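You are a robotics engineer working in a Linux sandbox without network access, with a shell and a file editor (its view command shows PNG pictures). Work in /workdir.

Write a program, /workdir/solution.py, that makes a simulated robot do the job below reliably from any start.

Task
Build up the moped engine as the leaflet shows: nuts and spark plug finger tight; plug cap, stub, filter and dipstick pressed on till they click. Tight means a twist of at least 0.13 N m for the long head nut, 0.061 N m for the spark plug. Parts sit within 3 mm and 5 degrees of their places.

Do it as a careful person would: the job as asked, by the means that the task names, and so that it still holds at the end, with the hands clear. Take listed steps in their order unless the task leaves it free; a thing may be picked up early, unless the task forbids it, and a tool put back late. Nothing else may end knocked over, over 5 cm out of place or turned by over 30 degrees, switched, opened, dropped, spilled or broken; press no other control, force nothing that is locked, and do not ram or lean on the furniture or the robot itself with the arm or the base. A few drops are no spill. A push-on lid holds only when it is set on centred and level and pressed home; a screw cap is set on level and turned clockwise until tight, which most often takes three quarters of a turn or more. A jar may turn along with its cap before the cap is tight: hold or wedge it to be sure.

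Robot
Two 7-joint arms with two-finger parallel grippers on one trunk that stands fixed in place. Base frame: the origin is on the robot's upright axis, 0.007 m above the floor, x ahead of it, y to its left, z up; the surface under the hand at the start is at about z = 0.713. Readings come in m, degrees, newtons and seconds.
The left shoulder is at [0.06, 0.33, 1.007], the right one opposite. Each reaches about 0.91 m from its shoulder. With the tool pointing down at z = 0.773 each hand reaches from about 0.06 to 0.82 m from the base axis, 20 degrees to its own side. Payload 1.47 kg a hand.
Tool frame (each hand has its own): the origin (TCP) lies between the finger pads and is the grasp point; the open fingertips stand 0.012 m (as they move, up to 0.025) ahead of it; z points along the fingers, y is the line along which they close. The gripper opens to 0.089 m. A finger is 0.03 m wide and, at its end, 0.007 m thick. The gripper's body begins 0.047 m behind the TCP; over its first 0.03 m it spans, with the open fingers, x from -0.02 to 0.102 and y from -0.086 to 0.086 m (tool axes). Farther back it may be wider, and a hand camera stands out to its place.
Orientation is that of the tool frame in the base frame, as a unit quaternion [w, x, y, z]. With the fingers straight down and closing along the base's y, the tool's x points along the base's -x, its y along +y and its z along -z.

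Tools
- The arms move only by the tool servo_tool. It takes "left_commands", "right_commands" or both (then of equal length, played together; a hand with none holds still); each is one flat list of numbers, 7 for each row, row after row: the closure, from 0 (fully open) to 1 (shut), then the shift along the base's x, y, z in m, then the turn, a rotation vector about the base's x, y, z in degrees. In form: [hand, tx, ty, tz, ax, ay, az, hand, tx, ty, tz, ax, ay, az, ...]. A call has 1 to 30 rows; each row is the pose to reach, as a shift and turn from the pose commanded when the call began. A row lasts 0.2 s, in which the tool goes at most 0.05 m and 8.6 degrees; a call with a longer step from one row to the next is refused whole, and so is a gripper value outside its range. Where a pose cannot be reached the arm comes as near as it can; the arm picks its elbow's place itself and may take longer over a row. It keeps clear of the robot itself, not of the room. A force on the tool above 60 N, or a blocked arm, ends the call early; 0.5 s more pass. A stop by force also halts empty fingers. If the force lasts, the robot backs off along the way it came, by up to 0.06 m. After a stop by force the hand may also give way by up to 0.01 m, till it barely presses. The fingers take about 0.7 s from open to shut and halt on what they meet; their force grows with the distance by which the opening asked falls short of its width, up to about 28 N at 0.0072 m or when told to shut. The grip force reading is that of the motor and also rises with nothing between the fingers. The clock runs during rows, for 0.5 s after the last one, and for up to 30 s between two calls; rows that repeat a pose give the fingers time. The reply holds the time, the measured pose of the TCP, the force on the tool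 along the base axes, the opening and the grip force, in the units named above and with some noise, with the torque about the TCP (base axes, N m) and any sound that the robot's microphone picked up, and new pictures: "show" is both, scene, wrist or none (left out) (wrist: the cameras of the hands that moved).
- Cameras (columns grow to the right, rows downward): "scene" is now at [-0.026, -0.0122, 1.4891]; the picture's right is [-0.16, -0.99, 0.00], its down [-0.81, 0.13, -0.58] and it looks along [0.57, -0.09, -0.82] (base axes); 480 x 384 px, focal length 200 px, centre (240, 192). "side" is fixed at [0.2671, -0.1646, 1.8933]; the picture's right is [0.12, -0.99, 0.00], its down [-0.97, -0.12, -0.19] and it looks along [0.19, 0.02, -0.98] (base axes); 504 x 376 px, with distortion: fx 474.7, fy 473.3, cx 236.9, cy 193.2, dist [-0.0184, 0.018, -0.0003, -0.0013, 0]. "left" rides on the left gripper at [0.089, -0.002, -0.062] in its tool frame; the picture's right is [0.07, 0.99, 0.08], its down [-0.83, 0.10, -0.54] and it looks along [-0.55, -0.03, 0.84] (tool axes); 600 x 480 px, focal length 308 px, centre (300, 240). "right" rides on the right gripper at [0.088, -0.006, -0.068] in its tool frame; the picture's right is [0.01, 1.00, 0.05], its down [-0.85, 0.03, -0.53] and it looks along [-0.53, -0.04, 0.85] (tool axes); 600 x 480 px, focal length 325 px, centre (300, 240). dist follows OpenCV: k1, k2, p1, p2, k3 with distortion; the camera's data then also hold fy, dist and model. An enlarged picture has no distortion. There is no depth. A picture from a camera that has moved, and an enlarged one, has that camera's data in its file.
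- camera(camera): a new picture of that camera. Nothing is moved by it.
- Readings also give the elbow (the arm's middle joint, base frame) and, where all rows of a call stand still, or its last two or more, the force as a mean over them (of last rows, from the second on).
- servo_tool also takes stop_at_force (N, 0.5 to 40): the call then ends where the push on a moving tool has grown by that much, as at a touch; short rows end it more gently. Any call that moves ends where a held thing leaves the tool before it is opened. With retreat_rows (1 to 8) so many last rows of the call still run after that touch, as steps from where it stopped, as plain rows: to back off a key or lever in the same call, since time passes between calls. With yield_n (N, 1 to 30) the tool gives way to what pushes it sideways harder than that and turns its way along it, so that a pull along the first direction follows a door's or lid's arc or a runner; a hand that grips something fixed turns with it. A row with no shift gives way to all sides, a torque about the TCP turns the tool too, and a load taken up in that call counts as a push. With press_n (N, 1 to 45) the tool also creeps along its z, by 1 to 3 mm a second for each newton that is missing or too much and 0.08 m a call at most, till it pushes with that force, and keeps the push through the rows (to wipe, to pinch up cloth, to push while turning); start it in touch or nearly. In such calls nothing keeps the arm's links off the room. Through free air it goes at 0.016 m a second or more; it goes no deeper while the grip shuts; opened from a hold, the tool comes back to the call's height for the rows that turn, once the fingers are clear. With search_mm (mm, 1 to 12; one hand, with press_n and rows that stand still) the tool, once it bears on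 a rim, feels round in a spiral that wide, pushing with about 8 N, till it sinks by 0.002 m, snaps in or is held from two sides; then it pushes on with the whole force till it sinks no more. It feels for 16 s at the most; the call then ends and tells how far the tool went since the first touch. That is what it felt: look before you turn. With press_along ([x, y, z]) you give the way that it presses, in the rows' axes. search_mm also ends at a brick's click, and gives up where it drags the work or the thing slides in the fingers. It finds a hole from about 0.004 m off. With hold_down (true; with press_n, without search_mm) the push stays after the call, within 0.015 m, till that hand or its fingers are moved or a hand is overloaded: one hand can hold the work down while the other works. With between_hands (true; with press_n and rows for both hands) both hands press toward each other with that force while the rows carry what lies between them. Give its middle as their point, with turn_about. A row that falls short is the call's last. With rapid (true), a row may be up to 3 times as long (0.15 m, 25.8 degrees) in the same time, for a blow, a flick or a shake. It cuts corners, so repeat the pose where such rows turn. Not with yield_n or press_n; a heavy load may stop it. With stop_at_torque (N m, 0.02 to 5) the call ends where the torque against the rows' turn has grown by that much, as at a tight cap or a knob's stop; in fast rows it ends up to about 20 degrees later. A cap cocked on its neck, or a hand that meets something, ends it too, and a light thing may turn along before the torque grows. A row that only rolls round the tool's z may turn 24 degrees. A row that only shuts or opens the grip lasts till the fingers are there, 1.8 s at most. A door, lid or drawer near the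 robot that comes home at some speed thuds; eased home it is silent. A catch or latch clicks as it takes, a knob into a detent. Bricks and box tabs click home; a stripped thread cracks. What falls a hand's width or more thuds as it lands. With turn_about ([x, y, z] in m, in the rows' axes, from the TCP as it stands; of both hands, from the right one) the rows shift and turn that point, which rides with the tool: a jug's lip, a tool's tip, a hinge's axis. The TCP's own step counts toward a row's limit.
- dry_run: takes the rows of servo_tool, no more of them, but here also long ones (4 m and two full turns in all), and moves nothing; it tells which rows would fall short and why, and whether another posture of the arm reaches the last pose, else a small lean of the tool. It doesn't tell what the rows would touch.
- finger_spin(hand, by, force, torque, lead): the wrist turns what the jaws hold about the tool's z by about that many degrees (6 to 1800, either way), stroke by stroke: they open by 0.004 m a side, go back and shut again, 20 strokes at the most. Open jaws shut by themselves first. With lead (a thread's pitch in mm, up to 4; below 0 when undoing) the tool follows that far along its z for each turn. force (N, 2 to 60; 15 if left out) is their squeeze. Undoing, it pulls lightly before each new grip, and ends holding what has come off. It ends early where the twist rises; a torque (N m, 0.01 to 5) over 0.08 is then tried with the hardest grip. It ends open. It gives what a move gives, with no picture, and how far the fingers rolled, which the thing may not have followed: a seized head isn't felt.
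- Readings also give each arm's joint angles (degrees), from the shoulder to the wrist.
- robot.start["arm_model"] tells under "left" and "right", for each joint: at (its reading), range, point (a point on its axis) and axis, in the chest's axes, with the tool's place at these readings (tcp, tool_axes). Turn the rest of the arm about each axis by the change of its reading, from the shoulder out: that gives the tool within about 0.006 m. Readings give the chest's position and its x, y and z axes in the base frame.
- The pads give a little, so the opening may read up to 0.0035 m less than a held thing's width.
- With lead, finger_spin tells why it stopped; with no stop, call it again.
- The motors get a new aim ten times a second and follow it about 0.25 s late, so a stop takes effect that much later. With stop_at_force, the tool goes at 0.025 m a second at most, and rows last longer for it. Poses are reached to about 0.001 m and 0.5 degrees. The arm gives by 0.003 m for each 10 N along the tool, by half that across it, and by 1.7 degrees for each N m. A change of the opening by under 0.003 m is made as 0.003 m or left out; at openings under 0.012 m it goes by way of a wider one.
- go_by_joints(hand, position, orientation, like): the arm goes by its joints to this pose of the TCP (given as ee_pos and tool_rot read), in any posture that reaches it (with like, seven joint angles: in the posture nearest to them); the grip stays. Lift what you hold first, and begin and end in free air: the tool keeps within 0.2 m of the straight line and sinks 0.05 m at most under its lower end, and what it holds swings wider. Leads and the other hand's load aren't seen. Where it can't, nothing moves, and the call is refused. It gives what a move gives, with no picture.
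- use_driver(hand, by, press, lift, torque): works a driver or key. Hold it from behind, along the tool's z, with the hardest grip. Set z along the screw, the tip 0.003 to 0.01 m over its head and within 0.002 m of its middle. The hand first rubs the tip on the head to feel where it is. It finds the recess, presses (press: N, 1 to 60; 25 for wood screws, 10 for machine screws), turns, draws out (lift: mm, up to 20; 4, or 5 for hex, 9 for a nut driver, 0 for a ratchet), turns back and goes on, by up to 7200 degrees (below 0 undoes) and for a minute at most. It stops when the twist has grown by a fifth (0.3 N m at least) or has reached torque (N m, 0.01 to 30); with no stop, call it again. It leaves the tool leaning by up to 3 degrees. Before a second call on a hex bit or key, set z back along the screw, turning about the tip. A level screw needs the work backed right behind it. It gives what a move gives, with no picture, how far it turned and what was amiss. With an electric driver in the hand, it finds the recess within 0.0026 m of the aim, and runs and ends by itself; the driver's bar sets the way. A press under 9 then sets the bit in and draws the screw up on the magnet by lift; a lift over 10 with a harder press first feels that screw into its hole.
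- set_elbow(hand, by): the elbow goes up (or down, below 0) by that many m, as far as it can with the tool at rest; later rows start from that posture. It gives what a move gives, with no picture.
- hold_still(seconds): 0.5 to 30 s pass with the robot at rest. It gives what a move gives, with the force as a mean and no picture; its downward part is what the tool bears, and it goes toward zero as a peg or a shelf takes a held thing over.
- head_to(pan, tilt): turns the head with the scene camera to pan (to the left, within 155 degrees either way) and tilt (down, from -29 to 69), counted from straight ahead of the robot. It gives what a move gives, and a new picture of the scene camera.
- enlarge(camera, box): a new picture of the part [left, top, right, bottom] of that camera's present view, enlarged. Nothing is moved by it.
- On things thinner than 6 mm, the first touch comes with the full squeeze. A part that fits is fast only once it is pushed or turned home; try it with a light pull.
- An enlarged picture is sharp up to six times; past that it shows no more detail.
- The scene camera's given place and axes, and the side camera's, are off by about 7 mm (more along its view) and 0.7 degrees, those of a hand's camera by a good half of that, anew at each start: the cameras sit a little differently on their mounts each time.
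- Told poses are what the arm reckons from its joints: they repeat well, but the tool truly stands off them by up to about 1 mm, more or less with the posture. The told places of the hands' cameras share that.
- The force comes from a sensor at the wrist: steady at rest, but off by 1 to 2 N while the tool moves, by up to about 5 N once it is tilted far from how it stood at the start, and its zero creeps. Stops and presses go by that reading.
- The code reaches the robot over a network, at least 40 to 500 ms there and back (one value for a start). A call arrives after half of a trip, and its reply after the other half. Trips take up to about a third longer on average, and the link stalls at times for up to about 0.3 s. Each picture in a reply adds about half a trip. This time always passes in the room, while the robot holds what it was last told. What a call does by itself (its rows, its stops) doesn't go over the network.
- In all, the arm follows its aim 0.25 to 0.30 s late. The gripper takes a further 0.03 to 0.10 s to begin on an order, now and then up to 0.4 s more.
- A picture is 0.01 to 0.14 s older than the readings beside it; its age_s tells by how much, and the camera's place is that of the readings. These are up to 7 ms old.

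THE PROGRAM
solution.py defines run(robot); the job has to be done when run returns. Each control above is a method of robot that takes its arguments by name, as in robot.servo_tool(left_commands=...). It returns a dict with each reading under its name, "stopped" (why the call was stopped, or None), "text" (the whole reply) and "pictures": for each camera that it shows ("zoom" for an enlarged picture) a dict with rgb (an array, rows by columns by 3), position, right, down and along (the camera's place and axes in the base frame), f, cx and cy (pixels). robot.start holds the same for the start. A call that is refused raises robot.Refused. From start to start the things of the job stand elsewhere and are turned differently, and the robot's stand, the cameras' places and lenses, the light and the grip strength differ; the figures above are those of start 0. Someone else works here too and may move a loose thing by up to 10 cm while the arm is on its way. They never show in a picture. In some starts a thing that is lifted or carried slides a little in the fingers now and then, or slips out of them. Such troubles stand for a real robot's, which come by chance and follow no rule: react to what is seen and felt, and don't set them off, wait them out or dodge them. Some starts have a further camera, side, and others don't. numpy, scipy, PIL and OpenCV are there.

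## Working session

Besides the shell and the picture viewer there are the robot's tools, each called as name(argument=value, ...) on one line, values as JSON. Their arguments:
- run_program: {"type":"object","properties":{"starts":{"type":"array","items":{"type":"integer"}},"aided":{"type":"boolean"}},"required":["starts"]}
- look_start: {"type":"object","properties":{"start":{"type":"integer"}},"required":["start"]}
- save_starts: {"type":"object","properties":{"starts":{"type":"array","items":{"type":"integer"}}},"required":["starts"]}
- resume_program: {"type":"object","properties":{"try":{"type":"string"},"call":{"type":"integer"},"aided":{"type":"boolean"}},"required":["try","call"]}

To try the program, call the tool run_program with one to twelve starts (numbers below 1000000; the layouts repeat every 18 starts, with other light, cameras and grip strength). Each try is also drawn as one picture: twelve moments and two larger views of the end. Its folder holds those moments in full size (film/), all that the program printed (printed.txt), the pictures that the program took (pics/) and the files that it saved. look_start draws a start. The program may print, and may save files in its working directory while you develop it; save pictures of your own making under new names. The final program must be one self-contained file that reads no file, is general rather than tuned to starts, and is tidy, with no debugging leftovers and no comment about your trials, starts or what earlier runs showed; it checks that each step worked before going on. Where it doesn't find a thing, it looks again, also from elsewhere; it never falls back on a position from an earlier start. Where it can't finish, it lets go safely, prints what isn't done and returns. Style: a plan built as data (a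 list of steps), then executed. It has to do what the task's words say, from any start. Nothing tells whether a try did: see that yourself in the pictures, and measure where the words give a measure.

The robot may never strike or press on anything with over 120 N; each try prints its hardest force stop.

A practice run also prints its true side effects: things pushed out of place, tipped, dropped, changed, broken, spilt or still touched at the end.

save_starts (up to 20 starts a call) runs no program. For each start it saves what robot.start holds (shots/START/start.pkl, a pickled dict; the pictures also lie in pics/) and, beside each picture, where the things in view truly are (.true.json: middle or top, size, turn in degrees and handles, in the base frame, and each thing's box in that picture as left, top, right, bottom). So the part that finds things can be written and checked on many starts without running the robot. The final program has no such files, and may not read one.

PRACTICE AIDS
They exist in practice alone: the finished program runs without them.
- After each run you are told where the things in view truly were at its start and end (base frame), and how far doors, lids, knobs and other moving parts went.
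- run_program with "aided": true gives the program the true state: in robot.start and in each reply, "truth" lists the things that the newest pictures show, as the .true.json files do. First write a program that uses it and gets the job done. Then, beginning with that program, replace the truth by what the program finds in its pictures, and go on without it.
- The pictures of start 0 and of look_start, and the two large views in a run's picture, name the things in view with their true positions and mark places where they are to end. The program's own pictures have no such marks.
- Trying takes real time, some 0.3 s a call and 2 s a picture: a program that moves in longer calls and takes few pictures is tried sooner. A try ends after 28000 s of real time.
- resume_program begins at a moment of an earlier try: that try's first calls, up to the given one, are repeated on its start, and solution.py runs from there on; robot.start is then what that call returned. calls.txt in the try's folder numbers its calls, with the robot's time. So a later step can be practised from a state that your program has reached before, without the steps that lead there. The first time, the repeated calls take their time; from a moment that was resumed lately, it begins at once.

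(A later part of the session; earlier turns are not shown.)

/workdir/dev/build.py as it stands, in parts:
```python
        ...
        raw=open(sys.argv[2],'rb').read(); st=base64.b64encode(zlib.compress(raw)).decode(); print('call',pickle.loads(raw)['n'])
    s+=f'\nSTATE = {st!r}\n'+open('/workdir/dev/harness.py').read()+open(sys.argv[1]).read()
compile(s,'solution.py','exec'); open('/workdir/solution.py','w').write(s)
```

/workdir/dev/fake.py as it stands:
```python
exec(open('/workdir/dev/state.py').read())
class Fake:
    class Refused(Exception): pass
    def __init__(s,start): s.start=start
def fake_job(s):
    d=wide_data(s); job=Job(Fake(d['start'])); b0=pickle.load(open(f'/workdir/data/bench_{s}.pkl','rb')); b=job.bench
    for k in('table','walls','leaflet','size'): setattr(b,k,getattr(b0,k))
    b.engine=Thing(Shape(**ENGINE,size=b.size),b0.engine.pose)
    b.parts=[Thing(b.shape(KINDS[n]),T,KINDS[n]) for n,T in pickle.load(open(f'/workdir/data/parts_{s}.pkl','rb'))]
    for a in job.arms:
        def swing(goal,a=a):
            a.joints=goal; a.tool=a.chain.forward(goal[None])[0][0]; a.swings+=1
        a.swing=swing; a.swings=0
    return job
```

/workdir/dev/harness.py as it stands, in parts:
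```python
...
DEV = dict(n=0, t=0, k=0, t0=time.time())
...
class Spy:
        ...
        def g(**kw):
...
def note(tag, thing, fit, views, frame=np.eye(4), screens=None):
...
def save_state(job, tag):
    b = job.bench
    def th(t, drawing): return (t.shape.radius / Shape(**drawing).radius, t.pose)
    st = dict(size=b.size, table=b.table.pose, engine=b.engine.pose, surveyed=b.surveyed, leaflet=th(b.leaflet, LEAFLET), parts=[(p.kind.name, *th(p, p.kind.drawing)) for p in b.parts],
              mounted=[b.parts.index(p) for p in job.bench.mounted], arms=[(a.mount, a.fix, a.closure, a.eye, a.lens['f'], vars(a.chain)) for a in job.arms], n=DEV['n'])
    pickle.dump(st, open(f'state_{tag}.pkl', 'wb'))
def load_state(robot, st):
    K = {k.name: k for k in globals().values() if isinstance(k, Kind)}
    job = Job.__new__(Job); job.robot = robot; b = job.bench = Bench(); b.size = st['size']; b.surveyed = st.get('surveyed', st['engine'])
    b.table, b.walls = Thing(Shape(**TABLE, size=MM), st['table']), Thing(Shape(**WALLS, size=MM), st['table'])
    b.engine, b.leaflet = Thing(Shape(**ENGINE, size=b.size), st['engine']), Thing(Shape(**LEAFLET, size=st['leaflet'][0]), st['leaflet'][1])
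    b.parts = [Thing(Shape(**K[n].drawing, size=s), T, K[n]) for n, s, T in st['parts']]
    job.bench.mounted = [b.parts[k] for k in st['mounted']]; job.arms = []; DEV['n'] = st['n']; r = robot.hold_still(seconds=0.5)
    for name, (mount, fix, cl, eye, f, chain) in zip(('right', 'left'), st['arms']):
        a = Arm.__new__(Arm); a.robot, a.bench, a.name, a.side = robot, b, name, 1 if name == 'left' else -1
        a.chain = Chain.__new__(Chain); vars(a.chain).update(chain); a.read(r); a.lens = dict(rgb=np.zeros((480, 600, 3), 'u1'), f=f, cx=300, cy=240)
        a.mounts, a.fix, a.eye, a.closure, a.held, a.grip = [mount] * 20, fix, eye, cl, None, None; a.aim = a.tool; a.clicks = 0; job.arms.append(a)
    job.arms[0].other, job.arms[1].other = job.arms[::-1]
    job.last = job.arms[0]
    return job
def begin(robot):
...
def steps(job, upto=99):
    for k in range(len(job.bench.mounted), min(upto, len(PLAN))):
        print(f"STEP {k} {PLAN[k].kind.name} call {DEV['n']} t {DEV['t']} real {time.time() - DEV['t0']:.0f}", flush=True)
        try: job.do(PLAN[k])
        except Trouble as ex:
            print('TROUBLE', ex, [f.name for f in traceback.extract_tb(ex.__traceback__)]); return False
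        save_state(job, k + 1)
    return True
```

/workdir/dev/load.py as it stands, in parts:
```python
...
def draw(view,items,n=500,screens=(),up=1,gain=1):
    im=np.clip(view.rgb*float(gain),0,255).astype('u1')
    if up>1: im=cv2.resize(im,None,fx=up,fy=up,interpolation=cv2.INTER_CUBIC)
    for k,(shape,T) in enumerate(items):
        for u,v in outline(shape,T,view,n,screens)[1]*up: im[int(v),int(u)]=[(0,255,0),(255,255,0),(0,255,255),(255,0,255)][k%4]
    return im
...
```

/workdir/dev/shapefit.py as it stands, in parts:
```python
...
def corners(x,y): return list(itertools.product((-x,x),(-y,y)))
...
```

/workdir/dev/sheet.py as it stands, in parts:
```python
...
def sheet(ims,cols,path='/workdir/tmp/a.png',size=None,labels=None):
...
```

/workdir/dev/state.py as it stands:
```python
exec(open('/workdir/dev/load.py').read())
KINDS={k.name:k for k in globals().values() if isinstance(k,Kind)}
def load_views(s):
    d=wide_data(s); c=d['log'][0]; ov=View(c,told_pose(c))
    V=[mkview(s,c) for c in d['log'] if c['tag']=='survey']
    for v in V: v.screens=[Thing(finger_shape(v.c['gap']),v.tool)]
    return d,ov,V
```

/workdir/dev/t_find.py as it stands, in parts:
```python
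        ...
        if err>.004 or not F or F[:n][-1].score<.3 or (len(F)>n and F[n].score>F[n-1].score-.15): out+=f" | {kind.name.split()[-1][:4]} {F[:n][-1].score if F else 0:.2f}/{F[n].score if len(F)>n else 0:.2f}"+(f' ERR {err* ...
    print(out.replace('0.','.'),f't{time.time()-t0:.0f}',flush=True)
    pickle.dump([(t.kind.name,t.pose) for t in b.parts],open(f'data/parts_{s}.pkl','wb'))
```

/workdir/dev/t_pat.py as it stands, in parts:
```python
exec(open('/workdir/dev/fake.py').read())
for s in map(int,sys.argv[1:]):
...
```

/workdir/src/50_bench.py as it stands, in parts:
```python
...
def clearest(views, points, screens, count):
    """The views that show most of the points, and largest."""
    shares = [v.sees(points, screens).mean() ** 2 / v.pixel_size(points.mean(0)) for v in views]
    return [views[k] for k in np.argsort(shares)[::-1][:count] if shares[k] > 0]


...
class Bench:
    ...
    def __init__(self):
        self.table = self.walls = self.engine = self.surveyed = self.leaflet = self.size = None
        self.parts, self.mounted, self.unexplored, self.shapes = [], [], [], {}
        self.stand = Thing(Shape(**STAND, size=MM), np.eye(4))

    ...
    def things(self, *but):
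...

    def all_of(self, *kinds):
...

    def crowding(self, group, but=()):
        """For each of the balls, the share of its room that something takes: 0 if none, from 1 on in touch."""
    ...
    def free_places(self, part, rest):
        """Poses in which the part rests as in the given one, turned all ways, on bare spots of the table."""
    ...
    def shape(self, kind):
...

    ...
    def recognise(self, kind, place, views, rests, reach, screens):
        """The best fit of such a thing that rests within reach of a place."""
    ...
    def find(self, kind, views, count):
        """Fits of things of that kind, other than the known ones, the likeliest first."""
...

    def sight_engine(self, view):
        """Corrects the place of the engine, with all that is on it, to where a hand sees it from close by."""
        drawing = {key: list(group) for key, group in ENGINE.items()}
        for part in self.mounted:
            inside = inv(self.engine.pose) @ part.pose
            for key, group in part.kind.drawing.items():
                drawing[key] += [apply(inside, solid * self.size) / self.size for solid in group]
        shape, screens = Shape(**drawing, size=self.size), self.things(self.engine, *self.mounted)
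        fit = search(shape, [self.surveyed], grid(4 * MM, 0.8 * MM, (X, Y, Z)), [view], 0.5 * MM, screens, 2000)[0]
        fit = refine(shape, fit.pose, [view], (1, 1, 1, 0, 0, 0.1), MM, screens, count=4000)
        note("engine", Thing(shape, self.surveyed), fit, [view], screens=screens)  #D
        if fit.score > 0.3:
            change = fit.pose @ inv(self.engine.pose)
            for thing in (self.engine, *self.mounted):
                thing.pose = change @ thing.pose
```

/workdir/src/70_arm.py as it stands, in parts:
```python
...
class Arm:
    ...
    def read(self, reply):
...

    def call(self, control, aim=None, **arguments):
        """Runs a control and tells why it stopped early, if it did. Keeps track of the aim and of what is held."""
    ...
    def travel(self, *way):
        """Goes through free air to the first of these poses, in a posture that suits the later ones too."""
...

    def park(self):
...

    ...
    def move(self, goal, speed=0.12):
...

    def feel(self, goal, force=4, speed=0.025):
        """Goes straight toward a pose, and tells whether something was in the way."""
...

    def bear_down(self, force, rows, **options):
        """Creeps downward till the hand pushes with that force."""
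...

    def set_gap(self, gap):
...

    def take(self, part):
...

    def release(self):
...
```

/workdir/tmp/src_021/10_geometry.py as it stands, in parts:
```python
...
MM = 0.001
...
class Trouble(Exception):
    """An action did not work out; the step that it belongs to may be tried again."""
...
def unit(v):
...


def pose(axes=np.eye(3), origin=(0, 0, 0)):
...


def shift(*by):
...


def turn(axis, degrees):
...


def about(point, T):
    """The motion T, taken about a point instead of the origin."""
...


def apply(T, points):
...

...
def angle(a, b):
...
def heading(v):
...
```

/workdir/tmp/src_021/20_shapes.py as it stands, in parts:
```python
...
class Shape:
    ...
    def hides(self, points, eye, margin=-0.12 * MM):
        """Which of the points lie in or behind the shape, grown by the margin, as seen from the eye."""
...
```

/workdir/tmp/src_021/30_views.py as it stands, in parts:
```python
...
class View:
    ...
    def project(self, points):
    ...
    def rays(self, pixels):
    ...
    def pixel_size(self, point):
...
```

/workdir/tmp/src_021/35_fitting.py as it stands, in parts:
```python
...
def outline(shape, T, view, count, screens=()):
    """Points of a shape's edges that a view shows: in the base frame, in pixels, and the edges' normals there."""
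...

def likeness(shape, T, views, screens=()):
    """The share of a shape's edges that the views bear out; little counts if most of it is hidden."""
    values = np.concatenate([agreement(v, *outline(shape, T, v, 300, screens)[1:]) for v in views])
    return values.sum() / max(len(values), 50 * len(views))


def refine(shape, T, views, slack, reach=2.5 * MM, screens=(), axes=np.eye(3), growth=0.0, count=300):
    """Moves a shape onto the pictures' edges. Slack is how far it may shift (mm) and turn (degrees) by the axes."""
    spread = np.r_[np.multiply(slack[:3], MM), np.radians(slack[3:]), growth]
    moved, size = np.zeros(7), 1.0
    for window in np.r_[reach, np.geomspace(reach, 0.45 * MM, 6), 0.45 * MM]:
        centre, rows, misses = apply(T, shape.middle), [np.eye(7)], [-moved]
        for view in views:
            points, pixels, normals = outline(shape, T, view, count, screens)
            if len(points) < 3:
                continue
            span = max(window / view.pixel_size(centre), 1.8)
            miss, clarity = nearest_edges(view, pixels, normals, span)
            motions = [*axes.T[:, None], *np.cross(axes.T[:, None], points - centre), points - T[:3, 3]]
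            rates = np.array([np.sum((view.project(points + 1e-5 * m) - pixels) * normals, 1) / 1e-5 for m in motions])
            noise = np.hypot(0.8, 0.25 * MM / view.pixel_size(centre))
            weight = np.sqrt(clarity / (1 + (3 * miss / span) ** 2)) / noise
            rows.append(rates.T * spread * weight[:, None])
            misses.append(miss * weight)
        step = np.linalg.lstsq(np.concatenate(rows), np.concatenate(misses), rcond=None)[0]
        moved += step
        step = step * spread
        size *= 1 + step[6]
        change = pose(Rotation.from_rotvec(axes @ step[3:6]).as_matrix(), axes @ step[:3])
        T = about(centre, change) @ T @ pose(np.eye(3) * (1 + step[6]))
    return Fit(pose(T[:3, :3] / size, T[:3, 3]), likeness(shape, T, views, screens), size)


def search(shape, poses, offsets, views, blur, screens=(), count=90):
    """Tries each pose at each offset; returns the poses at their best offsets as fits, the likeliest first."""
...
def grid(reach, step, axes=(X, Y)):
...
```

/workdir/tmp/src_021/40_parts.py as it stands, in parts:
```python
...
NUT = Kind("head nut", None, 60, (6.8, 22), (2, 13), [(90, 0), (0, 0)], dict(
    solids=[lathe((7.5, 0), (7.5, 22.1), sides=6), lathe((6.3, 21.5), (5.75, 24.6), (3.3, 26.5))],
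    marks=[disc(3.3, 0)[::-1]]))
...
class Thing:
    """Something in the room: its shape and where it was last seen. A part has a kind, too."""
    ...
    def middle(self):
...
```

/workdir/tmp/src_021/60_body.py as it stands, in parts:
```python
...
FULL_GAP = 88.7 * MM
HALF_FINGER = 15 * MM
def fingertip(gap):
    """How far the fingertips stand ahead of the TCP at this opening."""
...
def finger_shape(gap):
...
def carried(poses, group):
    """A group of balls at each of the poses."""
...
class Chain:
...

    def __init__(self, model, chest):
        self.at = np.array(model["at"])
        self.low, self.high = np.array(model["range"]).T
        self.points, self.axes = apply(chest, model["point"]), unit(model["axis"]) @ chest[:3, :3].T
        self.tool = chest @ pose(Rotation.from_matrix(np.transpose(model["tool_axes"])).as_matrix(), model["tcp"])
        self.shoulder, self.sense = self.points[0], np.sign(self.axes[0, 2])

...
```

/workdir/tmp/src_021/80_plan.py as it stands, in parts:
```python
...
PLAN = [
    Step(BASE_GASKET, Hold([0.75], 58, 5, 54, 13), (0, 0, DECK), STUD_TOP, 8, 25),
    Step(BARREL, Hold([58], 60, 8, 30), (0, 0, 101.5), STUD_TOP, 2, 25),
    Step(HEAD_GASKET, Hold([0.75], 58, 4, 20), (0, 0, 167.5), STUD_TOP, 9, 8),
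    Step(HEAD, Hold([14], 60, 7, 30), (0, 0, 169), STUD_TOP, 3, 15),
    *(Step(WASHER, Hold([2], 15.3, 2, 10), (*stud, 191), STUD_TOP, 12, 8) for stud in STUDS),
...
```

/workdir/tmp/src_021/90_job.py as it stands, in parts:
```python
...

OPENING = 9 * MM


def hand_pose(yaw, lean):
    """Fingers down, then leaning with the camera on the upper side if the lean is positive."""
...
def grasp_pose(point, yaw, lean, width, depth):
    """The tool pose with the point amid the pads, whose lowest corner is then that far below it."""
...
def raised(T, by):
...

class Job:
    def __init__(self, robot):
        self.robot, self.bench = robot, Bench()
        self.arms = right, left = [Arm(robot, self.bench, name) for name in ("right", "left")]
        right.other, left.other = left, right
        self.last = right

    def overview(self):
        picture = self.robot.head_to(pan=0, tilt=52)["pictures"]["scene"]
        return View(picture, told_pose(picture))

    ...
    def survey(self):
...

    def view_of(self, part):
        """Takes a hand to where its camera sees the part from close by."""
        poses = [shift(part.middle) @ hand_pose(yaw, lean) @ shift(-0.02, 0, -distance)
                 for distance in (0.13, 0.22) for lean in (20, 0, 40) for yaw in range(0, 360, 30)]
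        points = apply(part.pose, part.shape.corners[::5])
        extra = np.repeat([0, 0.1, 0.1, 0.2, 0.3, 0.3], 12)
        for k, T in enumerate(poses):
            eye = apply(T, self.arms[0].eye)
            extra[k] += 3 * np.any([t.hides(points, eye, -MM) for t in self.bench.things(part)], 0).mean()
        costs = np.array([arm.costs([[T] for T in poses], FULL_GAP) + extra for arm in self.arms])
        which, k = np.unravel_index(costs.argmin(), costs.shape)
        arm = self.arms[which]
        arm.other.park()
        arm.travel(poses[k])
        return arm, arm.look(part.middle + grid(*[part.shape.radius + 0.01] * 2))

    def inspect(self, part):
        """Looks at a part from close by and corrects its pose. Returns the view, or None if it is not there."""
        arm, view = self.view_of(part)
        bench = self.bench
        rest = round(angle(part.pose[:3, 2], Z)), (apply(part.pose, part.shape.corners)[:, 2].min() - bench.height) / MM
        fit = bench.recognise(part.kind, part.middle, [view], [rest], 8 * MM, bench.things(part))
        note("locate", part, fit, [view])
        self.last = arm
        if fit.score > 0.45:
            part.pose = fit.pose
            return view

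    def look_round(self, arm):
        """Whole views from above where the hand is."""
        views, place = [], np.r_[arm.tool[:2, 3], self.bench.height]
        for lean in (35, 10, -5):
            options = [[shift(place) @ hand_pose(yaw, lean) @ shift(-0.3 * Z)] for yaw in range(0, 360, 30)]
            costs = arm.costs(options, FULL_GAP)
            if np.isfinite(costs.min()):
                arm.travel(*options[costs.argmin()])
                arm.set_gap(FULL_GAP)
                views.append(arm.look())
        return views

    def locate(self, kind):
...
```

View /workdir/tmp/a.png

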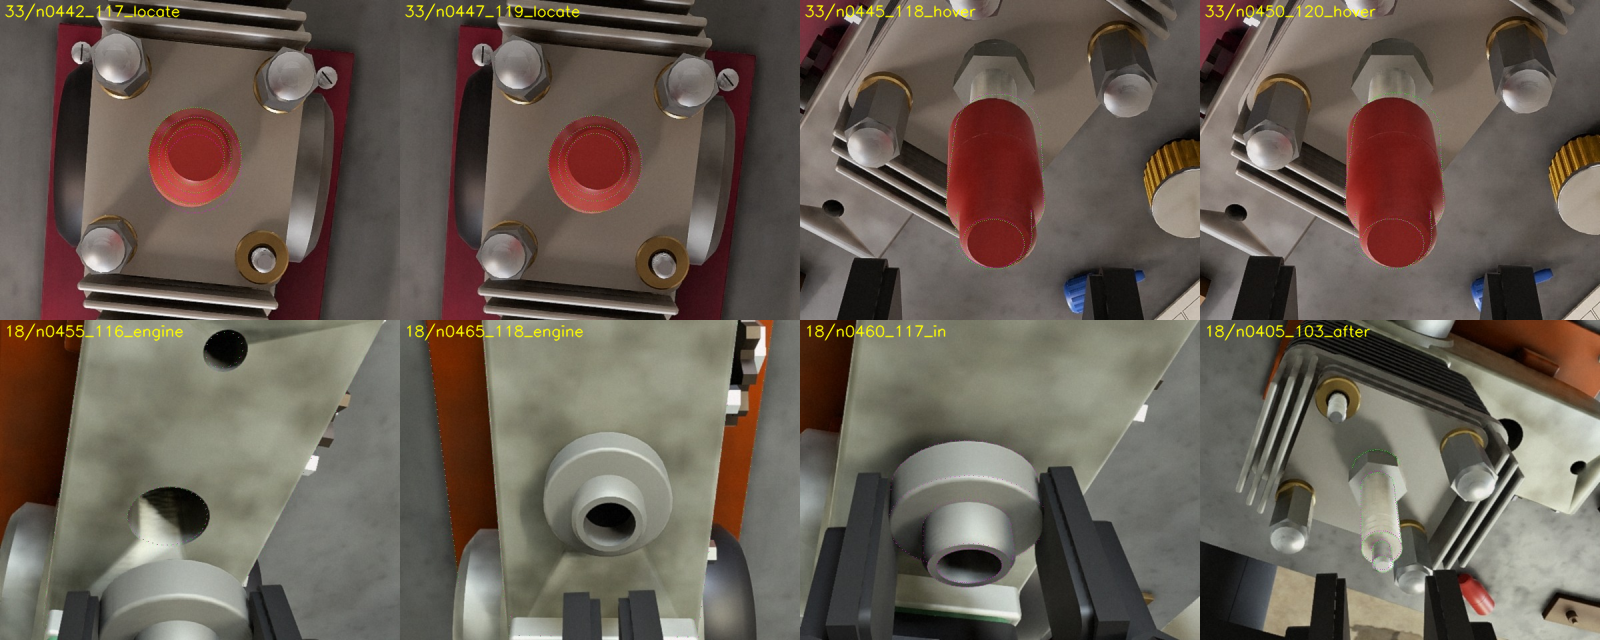

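```bash
cd /workdir && python - <<'E'
p='src/35_fitting.py'; s=open(p).read()
s=s.replace("def likeness(shape, T, views, screens=()):","def likeness(shape, T, views, screens=(), count=300):").replace("outline(shape, T, v, 300, screens)","outline(shape, T, v, count, screens)")
s=s.replace("likeness(shape, T, views, screens), size)","likeness(shape, T, views, screens, max(count, 300)), size)")
open(p,'w').write(s)
p='src/50_bench.py'; s=open(p).read()
s=s.replace("self.parts, self.mounted, self.unexplored, self.shapes = [], [], [], {}","self.parts, self.mounted, self.unexplored, self.shapes, self.sightings = [], [], [], {}, {}")
s=s.replace('''    def sight_engine(self, view):
        """Corrects the place of the engine, with all that is on it, to where a hand sees it from close by."""''','''    def sight_engine(self, view, hand):
        """Corrects the place of the engine, with all that is on it, to where that hand last saw it from above."""''')
a=s.index("        if fit.score > 0.3:\n            change")
s=s[:a]+'''        if fit.score > 0.3 and angle(view.rays(view.size[None] / 2)[0], -Z) < 68:
            self.sightings[hand] = fit.pose
        change = self.sightings.get(hand, self.surveyed) @ inv(self.engine.pose)
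        for thing in (self.engine, *self.mounted):
            thing.pose = change @ thing.pose


'''
open(p,'w').write(s)
p='src/60_body.py'; s=open(p).read()
s=s.replace('''        self.low, self.high = np.array(model["range"]).T
''','''        self.low, self.high = np.array(model["range"]).T
        self.high[3] = min(self.high[3], self.FOLDED)
''').replace('''    def __init__(self, model, chest):''','''    # The elbow's angle at which the hand comes to the shoulder.
    FOLDED = 165

    def __init__(self, model, chest):''')
open(p,'w').write(s)

p='src/90_job.py'; s=open(p).read()
head=s[:s.index('    def view_of(')].replace("OPENING = 9 * MM\n\n\n","").replace("        self.last = right\n","        self.last, self.setbacks, self.chance = right, 0, np.random.default_rng(0)\n")
head=head.replace('''class Job:''','''def awkwardness(grasp, part):
    """Grows as the hand leans, both where it takes the part and where it will hold it upright."""
    return (angle(grasp[:3, 2], -part.pose[:3, 2]) ** 2 + angle(grasp[:3, 2], -Z) ** 2 / 2) / 80 ** 2


def pick_way(grasp):
    return [grasp @ shift(-by * Z) for by in (0.06, 0.025, 0.003)] + [raised(grasp, 0.004)]


class Job:''').replace('''    def overview(self):''','''    def easiest(self, costs):
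        """The index of the least cost. After a setback it is a fairly low one, so that the next try differs."""
        costs = costs + min(0.15 * self.setbacks, 0.5) * self.chance.random(np.shape(costs))
        if not np.isfinite(costs).any():
            raise Trouble("there is no room for a hand")
        return np.unravel_index(costs.argmin(), costs.shape)

    def go(self, ways, gap, but=(), extra=0):
        """Takes a hand, so far open, to the start of the easiest of the ways. Returns its arm and the way's number."""
        which, k = self.easiest([arm.costs(ways, gap, but) + extra for arm in self.arms])
        arm = self.last = self.arms[which]
        arm.other.park()
        arm.travel(*ways[k])
        arm.set_gap(gap)
        return arm, k

    # ---- finding the parts

    def overview(self):''')
open(p,'w').write(head+'''    def view_of(self, part):
        """Takes a hand to where its camera sees the part from close by."""
        poses = [shift(part.middle) @ hand_pose(yaw, lean) @ shift(-0.02, 0, -distance)
                 for distance in (0.13, 0.22) for lean in (20, 0, 40) for yaw in range(0, 360, 30)]
        points = apply(part.pose, part.shape.corners[::5])
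        extra = np.repeat([0, 0.1, 0.1, 0.2, 0.3, 0.3], 12)
        for k, T in enumerate(poses):
            eye = apply(T, self.arms[0].eye)
            extra[k] += 3 * np.any([t.hides(points, eye, -MM) for t in self.bench.things(part)], 0).mean()
        arm = self.go([[T] for T in poses], 0.06, extra=extra)[0]
        return arm.look(part.middle + grid(*[part.shape.radius + 0.01] * 2))

    def inspect(self, part):
        """Looks at a part from close by and corrects its pose. Returns the view, or None if it is not there."""
        bench, view = self.bench, self.view_of(part)
        rest = round(angle(part.pose[:3, 2], Z)), (part.bottom - bench.height) / MM
        fit = bench.recognise(part.kind, part.middle, [view], [rest], 8 * MM, bench.things(part))
        note("locate", part, fit, [view])  #D
        if fit.score > 0.45:
            part.pose = fit.pose
            return view

    def look_round(self, arm):
        """Whole views from above where the hand is."""
        views, place = [], np.r_[arm.tool[:2, 3], self.bench.height]
        for lean in (35, 10, -5):
            options = [[shift(place) @ hand_pose(yaw, lean) @ shift(-0.3 * Z)] for yaw in range(0, 360, 30)]
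            with suppress(Trouble):
                views.append(self.go(options, FULL_GAP)[0].look())
        return views

    def locate(self, kind):
        """A loose part of that kind, and a close view of it."""
        bench = self.bench
        for look in (None, lambda: self.look_round(self.last), lambda: sum(map(self.sweep, self.arms), [])):
            if look:
                fits = bench.find(kind, look(), 1)[:2]
                print("  leads", [(round(f.score, 2), f.pose[:3, 3].round(3)) for f in fits])  #D
                leads = [Thing(bench.shape(kind), fit.pose, kind) for fit in fits if fit.score > 0.2]
                bench.parts[:0] = leads
            else:
                leads = [part for part in bench.all_of(kind) if part not in bench.mounted][:1]
            for k, part in enumerate(leads):
                view = self.inspect(part)
                if view:
                    bench.parts = [p for p in bench.parts if p not in leads[k + 1:]]
                    return part, view
                bench.parts.remove(part)
        raise Trouble(f"no {kind.name} is to be seen")

    # ---- taking and putting

    def seat(self, step):
        return self.bench.engine.pose @ shift(np.multiply(step.seat, self.bench.size))

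    def height(self, part, step):
        """How far the part is above its seat, in mm of the nominal size."""
        return (part.pose - self.seat(step))[2, 3] / self.bench.size

    def seat_way(self, step, tool):
        """The way to a tool pose that holds the part in its seat; it begins where the camera sees past the part."""
        size = self.bench.size
        clear, loose = (step.mouth - step.seat[2]) * size, step.loose * size
        away = unit(np.maximum(tool[:3, :3] @ (-0.85, 0, -0.53), (-1, -1, 0)))
        way = [raised(tool, by) for by in (clear + 0.025, clear, (clear + loose) / 2, loose)]
        return [shift(0.075 * away) @ way[0], *way] if step.hold.width > 40 else way

    def grasps(self, part, hold):
        """Families of tool poses that grip the part where it rests; those of one family hold it alike."""
        size, axis = self.bench.size, part.pose[:3, 2]
        if abs(axis[2]) < 0.7:
            families = [[heading(axis)], [heading(axis) + 180]]
        else:
            families = [heading(part.pose[:, 0]) + np.arange(0, 360, part.kind.period or 15)]
        floor = self.bench.height if part.kind.period == 180 else part.bottom
        for yaws, z, lean in itertools.product(families, hold.heights, (0, 10, 20, 30, 42, 54, -10, -20, -30)):
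            if abs(lean) <= hold.lean:
                point = apply(part.pose, z * size * Z)
                depth = min(hold.depth * size, point[2] - floor - 0.5 * MM)
                yield [grasp_pose(point, yaw, lean, hold.width * size, depth) for yaw in yaws]

    def choose(self, part, hold, places, way, extra):
        """The easiest way to take the part to one of the places: its cost, the arm, the grasp and the place."""
        gap, families = hold.width * self.bench.size + OPENING, list(self.grasps(part, hold))
        options = [(np.finfo(float).max, None, None, None)]
        for arm in self.arms:
            picks = arm.costs([pick_way(g) for family in families for g in family], gap, [part])
            for family, pick in zip(families, picks.reshape(len(families), -1)):
                if np.isfinite(pick.min()):
                    grasp = family[self.easiest(pick)[0]]
                    put = arm.costs([way(tool) for tool in places @ inv(part.pose) @ grasp], gap, [part])
                    options.append((extra(grasp) + pick.min() + put.min(), arm, grasp, places[put.argmin()]))
        return options[self.easiest([option[0] for option in options])[0]]

    def pick(self, arm, part, grasp, hold, view):
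        bench, width = self.bench, hold.width * self.bench.size
        self.last = arm
        arm.other.park()
        arm.set_gap(width + OPENING)
        arm.travel(*pick_way(grasp))
        views = [view, arm.look(part.middle + grid(*[part.shape.radius + 0.005] * 2))]
        fit = refine(part.shape, part.pose, views, (3, 3, 1, 0, 0, 5), screens=bench.things(part))
        note("hover", part, fit, views)  #D
        if likeness(part.shape, fit.pose, views[1:], bench.things(part)) < 0.35:
            raise Trouble(f"the {part.kind.name} has been moved")
        grasp, part.pose = fit.pose @ inv(part.pose) @ grasp, fit.pose
        arm.move(grasp @ shift(-0.03 * Z))
        if not arm.feel(raised(grasp, 3 * MM)):
            reach = (fingertip(width + OPENING) - fingertip(width)) * grasp[2, 2]
            low = Thing(finger_shape(width), grasp).bottom - part.bottom
            if arm.feel(raised(grasp, -reach - 3 * MM if 0 < low < MM else 0), 3, 0.008):
                arm.move(raised(arm.tool, reach + 0.5 * MM))
            arm.set_gap(0)
            print("  gripped", round(arm.gap / bench.size, 1), ((arm.tool - grasp)[:3, 3] / MM).round(1))  #D
            if abs(arm.gap - width) < 4 * MM:
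                self.rest = part.pose
                arm.take(part)
                arm.grip[1, 3] -= apply(arm.grip, hold.heights[0] * bench.size * Z)[1]
                on_engine = part.bottom > bench.height + 0.05
                if not arm.feel(raised(arm.tool, 0.03 + on_engine * max(bench.engine.top - part.bottom, 0)), 20):
                    return
            arm.held = None
            arm.set_gap(width + OPENING)
        arm.move(grasp @ shift(-0.06 * Z))
        raise Trouble(f"the fingers did not get the {part.kind.name}")

    def measure_grip(self, arm):
        """Sees how the part sits in the fingers, and tells whether it has slid."""
        part, axes = arm.held, arm.tool[:3, :3]
        view = arm.look(part.middle + grid(*[0.7 * part.shape.radius + 5 * MM] * 2, (X, Y, Z)))
        screens, pads = self.bench.things(part), apply(arm.tool, (fingertip(arm.gap) - 5 * MM) * Z)
        poses = [about(pads, turn(axes[:, 1], by)) @ part.pose for by in range(-21, 22, 3)]
        slid = search(part.shape, poses, grid(10 * MM, 0.8 * MM, axes.T[::2]), [view], 0.4 * MM, screens, 200)[0]
        kept, slid = (refine(part.shape, T, [view], (1, 0.3, 1, 1, 3, 1), 1.5 * MM, screens, axes)
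                      for T in (part.pose, slid.pose))
        fit = slid if slid.score > kept.score + 0.04 else kept
        note("grip", part, fit, [view], arm.tool)  #D
        if fit.score < 0.35:
            return False
        moved = norm(apply(fit.pose - part.pose, part.shape.corners), axis=1).max()
        arm.grip, part.pose = inv(arm.tool) @ fit.pose, fit.pose
        return moved > 2.5 * MM

    def put_down(self, arm, places):
        """Sets the held part down at the easiest of the places."""
        part = arm.held
        self.measure_grip(arm)
        ways = [pick_way(raised(place, by) @ inv(arm.grip)) for by in (2 * MM, 10 * MM) for place in places]
        k, = self.easiest(arm.costs(ways, arm.gap + OPENING, [part]) + np.repeat([0, 1], len(places)))
        place = places[k % len(places)]
        arm.travel(raised(ways[k][-1], 0.04), ways[k][-1])
        self.measure_grip(arm)
        arm.feel(raised(place, -5 * MM) @ inv(arm.grip), speed=0.015)
        arm.release()
        part.pose = place
        arm.move(raised(arm.tool, 0.05), 0.08)

    def set_aside(self, part, step, seats, view):
        """Moves a part that lies awkwardly to a place from which it is easy to take it to its seat."""
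        gap, places = step.hold.width * self.bench.size + OPENING, self.bench.free_places(part, part.pose)
        grasps = [family[0] for family in self.grasps(part, step.hold)]
        handy = inv(part.pose) @ min(grasps, key=lambda grasp: awkwardness(grasp, part))
        onward = np.min([arm.costs([pick_way(T) for T in places @ handy], gap, [part])
                         + arm.costs([self.seat_way(step, T) for T in seats @ handy], gap, [part]).min()
                         for arm in self.arms], 0)
        places = places[np.argsort(onward)[:12]]
        cost, arm, grasp, _ = self.choose(part, step.hold, places, pick_way, lambda g: angle(g[:3, 2], -Z) / 200)
        print("  aside", np.sort(onward)[[0, 11]].round(2), arm and (round(cost, 2), arm.name))  #D
        if not arm:
            raise Trouble(f"there is no room to grip the {part.kind.name}")
        self.pick(arm, part, grasp, step.hold, view)
        self.put_down(arm, places)

    def insert(self, arm, step, turned):
        """Brings the held part over its seat, feels it onto what guides it, slides it down and lets go."""
        bench, part = self.bench, arm.held
        clear = step.mouth - step.seat[2]

        def tool(height=0):
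            return raised(self.seat(step) @ turned @ inv(arm.grip), height * bench.size)

        def report(tag):  #D
            print("  " + tag, ((part.pose - self.seat(step))[:3, 3] / bench.size).round(1))  #D
        def lower():
            heights = np.arange(step.loose, -4, -0.5)
            hand = np.r_[arm.hand(arm.gap), arm.hand(arm.gap + OPENING)]
            free = bench.crowding(carried(np.array([tool(h) for h in heights]), hand), [part]).max(1) < 0.85
            lowest = heights[max(np.cumprod(free).sum() - 1, 0)]
            arm.move(tool(clear + 20))
            touched = arm.feel(tool(clear + 3)) or arm.feel(tool(lowest), speed=0.012)
            report(f"low {lowest} felt")  #D
            if self.measure_grip(arm) and self.height(part, step) > clear - 15:
                return False
            if touched and clear - 4 < self.height(part, step) < clear + 3.5:
                arm.bear_down(8, 2, search_mm=3)
                report("searched")  #D
            elif touched and step.loose < self.height(part, step) < clear:
                arm.bear_down(8, 8, yield_n=2)
                report("pushed")  #D
            astray = norm((part.pose - self.seat(step))[:2, 3])
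            return self.height(part, step) < clear - 3 and astray < 4 * MM

        arm.travel(*self.seat_way(step, tool()))
        for attempt in range(4):
            self.measure_grip(arm)
            bench.sight_engine(arm.look(apply(self.seat(step), grid(0.05, 0.05) + clear * bench.size * Z)), arm.name)
            with suppress(Slipped):
                if not lower():
                    arm.move(raised(arm.tool, (clear + 20 - self.height(part, step)) * bench.size), 0.04)
                    arm.move(self.seat_way(step, tool())[0])
                    continue
            arm.release()
            arm.move(raised(arm.tool, (clear + 30 - self.height(part, step)) * bench.size), 0.08)
            return
        raise Trouble(f"the {part.kind.name} does not go on")

    def bring(self, step):
        """Finds the part and leaves it on what guides it to its seat."""
        turns = np.array([turn(Z, by) for by in range(0, 360, 180 if step.kind.period == 180 else 15)])
        seats = self.seat(step) @ turns
        for tolerable in (1.3, 2, 3):
            part, view = self.locate(step.kind)
            cost, arm, grasp, seat = self.choose(part, step.hold, seats, lambda tool: self.seat_way(step, tool),
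                                                 lambda g: 1.5 * awkwardness(g, part))
            print("  plan", arm and (round(cost, 2), arm.name, round(angle(grasp[:3, 2], -Z)), round(angle(grasp[:3, 2], -part.pose[:3, 2]))))  #D
            if cost < tolerable:
                self.pick(arm, part, grasp, step.hold, view)
                self.insert(arm, step, inv(self.seat(step)) @ seat)
                return part
            self.set_aside(part, step, seats, view)
        raise Trouble(f"the {step.kind.name} cannot be taken to its seat")

    # ---- fastening

    def find_on_seat(self, arm, part, step):
        """Sees where on the way down to its seat the part is."""
        bench = self.bench
        view = arm.look(apply(self.seat(step), part.shape.middle + grid(0.05, 0.05) + step.loose / 3 * bench.size * Z))
        bench.sight_engine(view, arm.name)
        seat, screens = self.seat(step), bench.things(part)
        poses = [seat @ turn(Z, by) for by in (range(0, 60, 6) if part.kind.period == 60 else [0])]
        heights = np.arange(-5, step.mouth - step.seat[2], 0.5)[:, None] * bench.size * Z
        fit = search(part.shape, poses, heights, [view], 0.6 * MM, screens, 200)[0]
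        fit = refine(part.shape, fit.pose, [view], (0.1, 0.1, 2, 0.5, 0.5, 3), 1.5 * MM, screens)
        note("after", Thing(part.shape, seat, part.kind), fit, [view], screens=screens)  #D
        if fit.score < 0.27:
            raise Trouble(f"the {part.kind.name} is not on its seat")
        part.pose = fit.pose

    def come_over(self, part, step, height, gap):
        """Takes a hand upright over the part. Returns the arm, and the pose with its fingertips at that height."""
        def tool(yaw):
            tips = (self.height(part, step) + height) * self.bench.size + fingertip(gap)
            return shift(apply(self.seat(step), tips * Z)) @ hand_pose(yaw, 0)

        yaws = range(0, 360, 30)
        arm, k = self.go([[raised(tool(yaw), by) for by in (0.04, 0.004)] for yaw in yaws], gap, [part])
        self.find_on_seat(arm, part, step)
        return arm, tool(yaws[k])

    def slide(self, part, step):
        size, gaps = self.bench.size, np.tile(step.fasten.gaps, 2) * self.bench.size

        def way(k):
            down = (self.seat(step) @ shift(1.5 * size * Z) @ hand_pose(90 * k, 90)
                    @ shift(HALF_FINGER, 0, 14 * MM - fingertip(gaps[k])))
            return [raised(down, 0.055) @ shift(-0.06 * Z), *(raised(down, by) for by in (0.055, 0.025, 0.002))]

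        arm, k = self.go([way(k) for k in range(4)], 0.066, [part])
        self.bench.sight_engine(arm.look(), arm.name)
        if not arm.feel(way(k)[1]):
            self.bench.sight_engine(arm.look(), arm.name)
            arm.set_gap(gaps[k])
            arm.feel(raised(way(k)[-1], -0.012), 20)
            arm.bear_down(15, 10, yield_n=2)
            print("  slid", ((arm.tool - way(k)[-1])[:3, 3] / MM + 2 * Z).round(1))  #D
            arm.feel(raised(arm.tool, 0.008), 20)
            arm.set_gap(0.066)
            arm.move(way(k)[1], 0.06)
        arm.move(way(k)[0], 0.06)

    def screw(self, part, step):
        arm, tool = self.come_over(part, step, step.fasten.height, step.hold.width * self.bench.size + OPENING)
        arm.move(raised(tool, 0.025))
        stopped = "in the way" if arm.feel(tool) else ""
        for _ in range(4):
            stopped = stopped or arm.call("finger_spin", hand=arm.name, by=1800, lead=step.fasten.pitch,
                                          torque=step.fasten.torque)
        print("  spun", ((arm.tool - tool)[:3, 3] / MM).round(1))  #D
        arm.set_gap(step.hold.width * self.bench.size + OPENING)
        arm.move(raised(arm.tool, 0.045), 0.08)
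        if "torque asked for" not in stopped:
            raise Trouble(f"the {part.kind.name} is not tight")

    def press(self, part, step):
        arm, tool = self.come_over(part, step, step.fasten.height, 0)
        arm.clicks = 0
        arm.move(raised(tool, 0.012))
        arm.feel(raised(tool, -0.015), speed=0.012)
        print("  touched", ((arm.tool - tool)[:3, 3] / MM).round(1))  #D
        for force in (12, 24, 36, 48):
            if not arm.clicks:
                arm.bear_down(force, 8, yield_n=2)
                print("  pressed", force, ((arm.tool - tool)[:3, 3] / MM).round(1), arm.force.round())  #D
        clicked = arm.clicks
        arm.move(raised(arm.tool, 0.04), 0.08)
        arm.move(raised(tool, 0.04))
        if not clicked and not self.holds_fast(part, step):
            raise Trouble(f"the {part.kind.name} has not clicked")

    def holds_fast(self, part, step):
        """Tries a part with a light pull."""
        gap = step.hold.width * self.bench.size + OPENING
        arm, tool = self.come_over(part, step, step.hold.heights[0] - step.hold.depth, gap)
        arm.feel(tool)
        arm.set_gap(0)
        fast = arm.feel(raised(tool, 5 * MM), 2, 0.004)
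        print("  pulled", fast, ((arm.tool - tool)[:3, 3] / MM).round(1))  #D
        fast = fast and (arm.tool - tool)[2, 3] < 1.5 * MM
        arm.set_gap(gap)
        arm.move(raised(tool, 0.05), 0.08)
        return fast

    def finish(self, part, step):
        """Fastens the part as its step asks, and makes sure that it is home."""
        for tries_left in (2, 1, 0):
            try:
                if step.fasten:
                    {Slide: self.slide, Screw: self.screw, Press: self.press}[type(step.fasten)](part, step)
                elif tries_left < 2:
                    self.view_of(part)
                self.find_on_seat(self.last, part, step)
                if abs(self.height(part, step)) > 2.7:
                    raise Trouble(f"the {part.kind.name} is not home")
                part.pose = shift(self.seat(step)[:3, 3]) @ turn(Z, heading(part.pose[:, 0]))
                return self.bench.mounted.append(part)
            except Trouble as trouble:
                if not tries_left:
                    raise
                self.setback(trouble)

    # ---- the steps

    def setback(self, trouble):
        print(f"Trying again: {trouble}.")
        self.setbacks += 1

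    def let_go(self):
        """Sets down what a hand may hold: on the bare table if it gets there, else on what is below it."""
        for arm in self.arms:
            if arm.held:
                with suppress(Trouble):
                    self.put_down(arm, self.bench.free_places(arm.held, self.rest))
            if arm.held:
                with suppress(Trouble):
                    above = arm.tool
                    arm.feel(raised(above, self.bench.height - arm.held.bottom))
                    arm.release()
                    arm.move(above)

    def do(self, step):
        self.setbacks = 0
        while self.setbacks < 10:
            try:
                return self.finish(self.bring(step), step)
            except Trouble as trouble:
                self.setback(trouble)
                self.let_go()
        raise Trouble(f"the {step.kind.name} could not be fitted")


def run(robot):
    job, steps = Job(robot), list(PLAN)
    try:
        job.survey()
        while steps:
            job.do(steps[0])
            steps.pop(0)
        print("The engine is built up.")
    except Trouble as trouble:
        print(f"Stopped: {trouble}. Not done: {', '.join(step.kind.name for step in steps)}.")
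    for arm in (job.last, job.last.other):
        with suppress(Trouble):
            arm.park()
''')
p='dev/harness.py'; s=open(p).read()
s=s.replace("a.read(r); a.lens","a.clicks = 0; a.read(r); a.lens").replace("    job.last = job.arms[0]\n","    job.last, job.setbacks, job.chance = job.arms[0], 0, np.random.default_rng(0); b.sightings = st.get('sightings', {})\n").replace("st = dict(size=b.size,","st = dict(sightings=b.sightings, size=b.size,")
s=s.replace("        save_state(job, k + 1)\n","""        except Exception:
            print('CRASH', traceback.format_exc()); return False
        save_state(job, k + 1)
    for arm in (job.last, job.last.other): arm.park()
    print('DONE', DEV['n'], DEV['t'])
""")
open(p,'w').write(s)
E
cat > dev/t_plan.py <<'E'
exec(open('/workdir/dev/fake.py').read())
for s in map(int,sys.argv[1:]):
    job=fake_job(s); t0=time.time(); out=[f'{s}']; b=job.bench
    for a in job.arms: a.park()
    print=lambda *a: out.append(' '.join(map(str,a)).strip().replace('np.float64','').replace("'",'').replace('(','').replace(')','').replace(', ',',').replace('right','r').replace('left','l').replace('plan ','').replace('0.','.'))
    job.locate=lambda kind:(next(p for p in b.all_of(kind) if p not in b.mounted),None)
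    def pick(arm,part,grasp,hold,view): arm.held=part; arm.grip=inv(grasp)@part.pose
    def put(arm,places):
        c=arm.costs([pick_way(raised(p,.002)@inv(arm.grip)) for p in places],step.hold.width*b.size+OPENING,[arm.held]); arm.held.pose=places[c.argmin()]; arm.held=None
    def ins(arm,step,turned): arm.held.pose=job.seat(step); b.mounted.append(arm.held); arm.held=None
    job.pick,job.put_down,job.insert=pick,put,ins
    for step in PLAN:
        out.append('|'+step.kind.name.split()[-1][:3]); n=len(out)
        try: job.bring(step)
        except Trouble as ex:
            out.append('FAIL'); p=job.locate(step.kind)[0]; p.pose=job.seat(step); b.mounted.append(p)
        if len(out)==n+1 and float(out[-1].split(',')[0])<1.0: del out[-2:]
    sys.stdout.write(' '.join(out)+f' t{time.time()-t0:.0f}\n'); sys.stdout.flush()
E
dev/par.sh dev/t_plan.py
```

```text
Still running in the background as job /tmp/bash_jobs.1000/6563a2635858 (pid 6016).
```

```bash
cd /workdir && cat tmp/o1 tmp/o2 | sed -E 's/\|[a-z]+ 1\.[0-2][0-9]?,[rl],[0-9]+,[0-9]+ //g'
```

```text
18 |nut 2.78,r,10,100 aside [.26 .34] .38,r .9,r,54,36 |nut 1.97,l,20,70 aside [.26 .32] .37,l .96,l,54,36 |nut 2.01,r,10,80 aside [.26 .31] .29,r .94,l,54,36 |plu 1.3,r,42,53 t78
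19 |nut 1.68,r,20,70 aside [.28 .32] .34,r .92,r,54,36 |nut 1.63,r,20,70 aside [.27 .31] .39,r .92,r,54,36 |plu 1.88,r,20,75 aside [.23 .31] .28,r 1.03,r,54,41 |cap 2.04,l,20,70 aside [.2  .24] .23,l .87,l,54,36 t83
20 |nut 1.46,r,20,70 aside [.28 .3 ] .17,r .94,l,54,36 |nut 1.47,r,30,60 aside [.28 .3 ] .18,r .94,l,54,36 |plu 1.98,l,30,65 aside [.27 .29] .24,l 1.01,l,54,41 |cap 1.5,r,20,70 aside [.22 .24] .22,l .86,l,54,36 t81
21 |nut 1.55,l,20,70 aside [.26 .3 ] .45,l .91,l,54,36 |nut None aside [.27 .34] None FAIL |plu 1.44,r,42,53 aside [.23 .32] .26,l .99,l,54,41 |dip 1.51,l,42,48 aside [.74 .8 ] .43,l .89,r,54,36 t74
22 |nut 2.65,r,0,90 aside [.27 .31] .31,r .95,l,54,36 |nut 2.47,r,0,90 aside [.28 .31] .4,r .95,l,54,36 |cap 1.37,r,30,60 aside [.23 .25] .12,r .9,l,54,36 t58
23 |nut 2.0,r,10,80 aside [.27 .31] .33,r .94,l,54,36 |plu 1.76,r,42,53 aside [.26 .32] .31,l 1.03,l,54,41 t61
24 |nut 1.89,l,10,80 aside [.26 .3 ] .35,l .91,l,54,36 |nut None aside [.26 .3 ] None FAIL |plu 2.31,l,10,85 aside [.26 .3 ] .55,l 1.01,l,54,41 t48
25 |nut None aside [.3  .32] None FAIL |nut 2.47,r,0,90 aside [.29 .39] .36,r .94,l,54,36 |cap 3.54,l,20,110 aside [.23 .25] .32,l .9,l,54,36 |dip 1.96,r,10,80 aside [.69 .81] .5,r .98,l,54,36 t60
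26 |nut 1.36,l,42,48 aside [.27 .31] .34,r .95,l,54,36 |nut 1.57,r,30,60 aside [.28 .31] .53,r .93,l,54,36 |plu 1.52,l,30,65 aside [.27 .34] .3,l 1.02,l,54,41 |cap 1.61,r,20,70 aside [.23 .25] .27,r .89,r,54,36 t82
27 |nut 2.35,r,0,90 aside [.29 .32] .27,r .95,l,54,36 |nut 2.16,r,10,80 aside [.3  .33] .48,r .96,l,54,36 |cap 2.18,r,0,90 aside [.24 .27] .21,r .91,l,54,36 |dip 1.94,r,10,80 aside [.88 .93] .22,r .9,r,54,36 t67
28 |nut 3.07,l,0,90 aside [.28 .31] 1.05,l .95,l,54,36 |nut 1.88,r,20,70 aside [.3  .33] .25,l .97,l,54,36 |plu 3.2,r,0,95 aside [.3  .35] .36,r 1.05,l,54,41 t60
29 |nut 1.3,r,54,36 aside [.28 .31] .25,r .95,l,54,36 |nut 3.05,l,0,90 aside [.32 .36] .25,l .96,r,54,36 |cap 1.3,l,54,36 |dip 1.7,r,20,70 aside [inf inf] .22,r 1.3,l,54,36 t77
30 |nut 1.5,r,20,70 aside [.26 .3 ] .25,r .93,l,54,36 |nut 2.08,r,10,80 aside [.28 .31] .26,l .95,l,54,36 |nut 2.07,r,20,70 aside [.27 .32] .57,r .93,l,54,36 t60
31 |nut 1.44,r,42,48 aside [.28 .3 ] .6,r .95,r,54,36 |nut None aside [.28 .31] None FAIL |plu 1.71,r,20,75 aside [.24 .31] .3,r 1.02,l,54,41 t51
32 |nut 1.55,l,30,60 aside [.29 .32] .2,r .94,l,54,36 |nut 1.57,l,54,36 aside [.27 .35] .2,r .94,r,54,36 |plu 2.87,r,0,95 aside [.26 .3 ] .24,r 1.02,l,54,41 |stu 1.57,r,0,0 aside [1.06 1.08] .89,r .2,l,10,10 t74
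33 |nut 1.46,r,54,36 aside [.26 .31] .53,l .93,r,54,36 t51
34 |nut 1.53,l,42,48 aside [.27 .31] .23,r .95,l,54,36 |nut 1.63,r,30,60 aside [.28 .31] .15,r .95,l,54,36 |plu 1.57,r,30,65 aside [.29 .32] .26,r 1.02,l,54,41 |cap 1.66,r,20,70 aside [.22 .25] .18,r .88,l,54,36 |dip 3.82,r,10,100 aside [inf inf] .18,r 1.38,r,54,36 t91
35 |nut 1.83,l,30,60 aside [.28 .37] .45,l .93,l,54,36 |nut 1.55,l,20,70 aside [.3  .37] .39,l .98,l,54,36 |nut 2.0,r,10,80 aside [.32 .43] .41,r 1.03,l,54,36 |nut 1.39,r,54,36 aside [.31 .37] .21,r .96,l,54,36 |dip 1.64,r,20,70 aside [.55 .65] .24,l .96,r,54,36 t91
```

```bash
cd /workdir && cat > dev/t_x.py <<'E'
exec(open('/workdir/dev/fake.py').read())
ims=[];lab=[]
for s in (21,24,25,31):
    job=fake_job(s); b=job.bench
    for a in job.arms: a.park()
    for step in PLAN[:8]:
        p=next(p for p in b.all_of(step.kind) if p not in b.mounted); p.pose=job.seat(step); b.mounted.append(p)
    d,ov,V=load_views(s); hold=PLAN[8].hold; gap=hold.width*b.size+OPENING
    for p in b.all_of(NUT):
        G=[g for f in job.grasps(p,hold) for g in f]
        c=np.array([a.costs([pick_way(g) for g in G],gap,[p]) for a in job.arms])
        if np.isinf(c.min()):
            print(s,p.middle,apply(inv(b.engine.pose),p.middle)/b.size,sorted((round(t.distance(p.middle[None])[0]/MM),t.kind.name if t.kind else 'E' if t is b.engine else 'L') for t in b.things(p))[:3])
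            print(np.array([b.crowding(carried(np.array(pick_way(g)),job.arms[0].hand(gap)),[p]).max() for g in G]).round(1).reshape(4,-1))
            for v in clearest(V,p.middle+grid(.01,.01),b.things(p),2):
                h=int(0.09/v.pixel_size(p.middle)); ims.append(cv2.getRectSubPix(draw(v,[(p.shape,p.pose)],30),(2*h,2*h),tuple(v.project(p.middle)))); lab.append(str(s))
sheet(ims,4,size=(360,360),labels=lab)
E
python dev/t_x.py
```

```text
21 [ 0.7436 -0.0582  0.7222] [288.1362 263.1418   8.229 ] [(37, 'L'), (97, 'intake stub'), (198, 'air filter')]
[[2.1 2.1 2.1 2.2 2.3 2.3 0.8 0.  0. ]
 [2.  2.  2.1 2.1 2.3 2.3 1.2 0.  0. ]
 [2.6 2.7 2.4 2.2 1.5 0.  2.6 2.5 2.5]
 [2.7 2.7 2.3 2.2 1.7 0.  2.6 2.6 2.4]]
24 [ 0.5861 -0.055   0.7189] [175.6278  86.1044   5.3928] [(17, 'E'), (51, 'drilled block'), (83, 'head nut')]
[[1.4 1.3 1.3 1.3 1.4 1.5 0.9 0.9 1.2]
 [1.4 1.3 1.3 1.3 1.4 1.5 1.  1.3 1.3]
 [1.4 0.9 0.9 1.2 1.4 1.5 1.3 1.3 1.3]
 [1.4 1.  1.3 1.3 1.4 1.5 1.3 1.3 1.3]]
25 [ 0.4963 -0.1097  0.7343] [ 79.5095 -79.5982   5.4046] [(10, 'E'), (10, 'drilled block'), (37, 'head nut')]
[[3.3 3.6 3.6 3.6 3.5 3.6 3.6 3.5 3.6]
 [3.3 3.6 3.6 3.6 3.5 3.6 3.6 3.6 3.6]
 [3.3 3.6 3.5 3.6 3.5 3.5 3.6 3.6 3.6]
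 [3.3 3.6 3.6 3.6 3.5 3.6 3.6 3.6 3.6]]
31 [ 0.5824 -0.1231  0.7234] [190.2399  14.1558   6.1088] [(15, 'E'), (88, 'head nut'), (94, 'spark plug')]
[[3.6 3.  2.8 2.5 2.5 2.1 3.5 3.4 3.3]
 [3.6 2.7 2.5 2.5 2.5 1.5 3.6 3.5 3.4]
 [3.6 3.5 3.4 3.3 3.1 2.3 3.  2.8 2.5]
 [3.6 3.6 3.5 3.4 3.3 2.7 2.7 2.5 2.5]]
```

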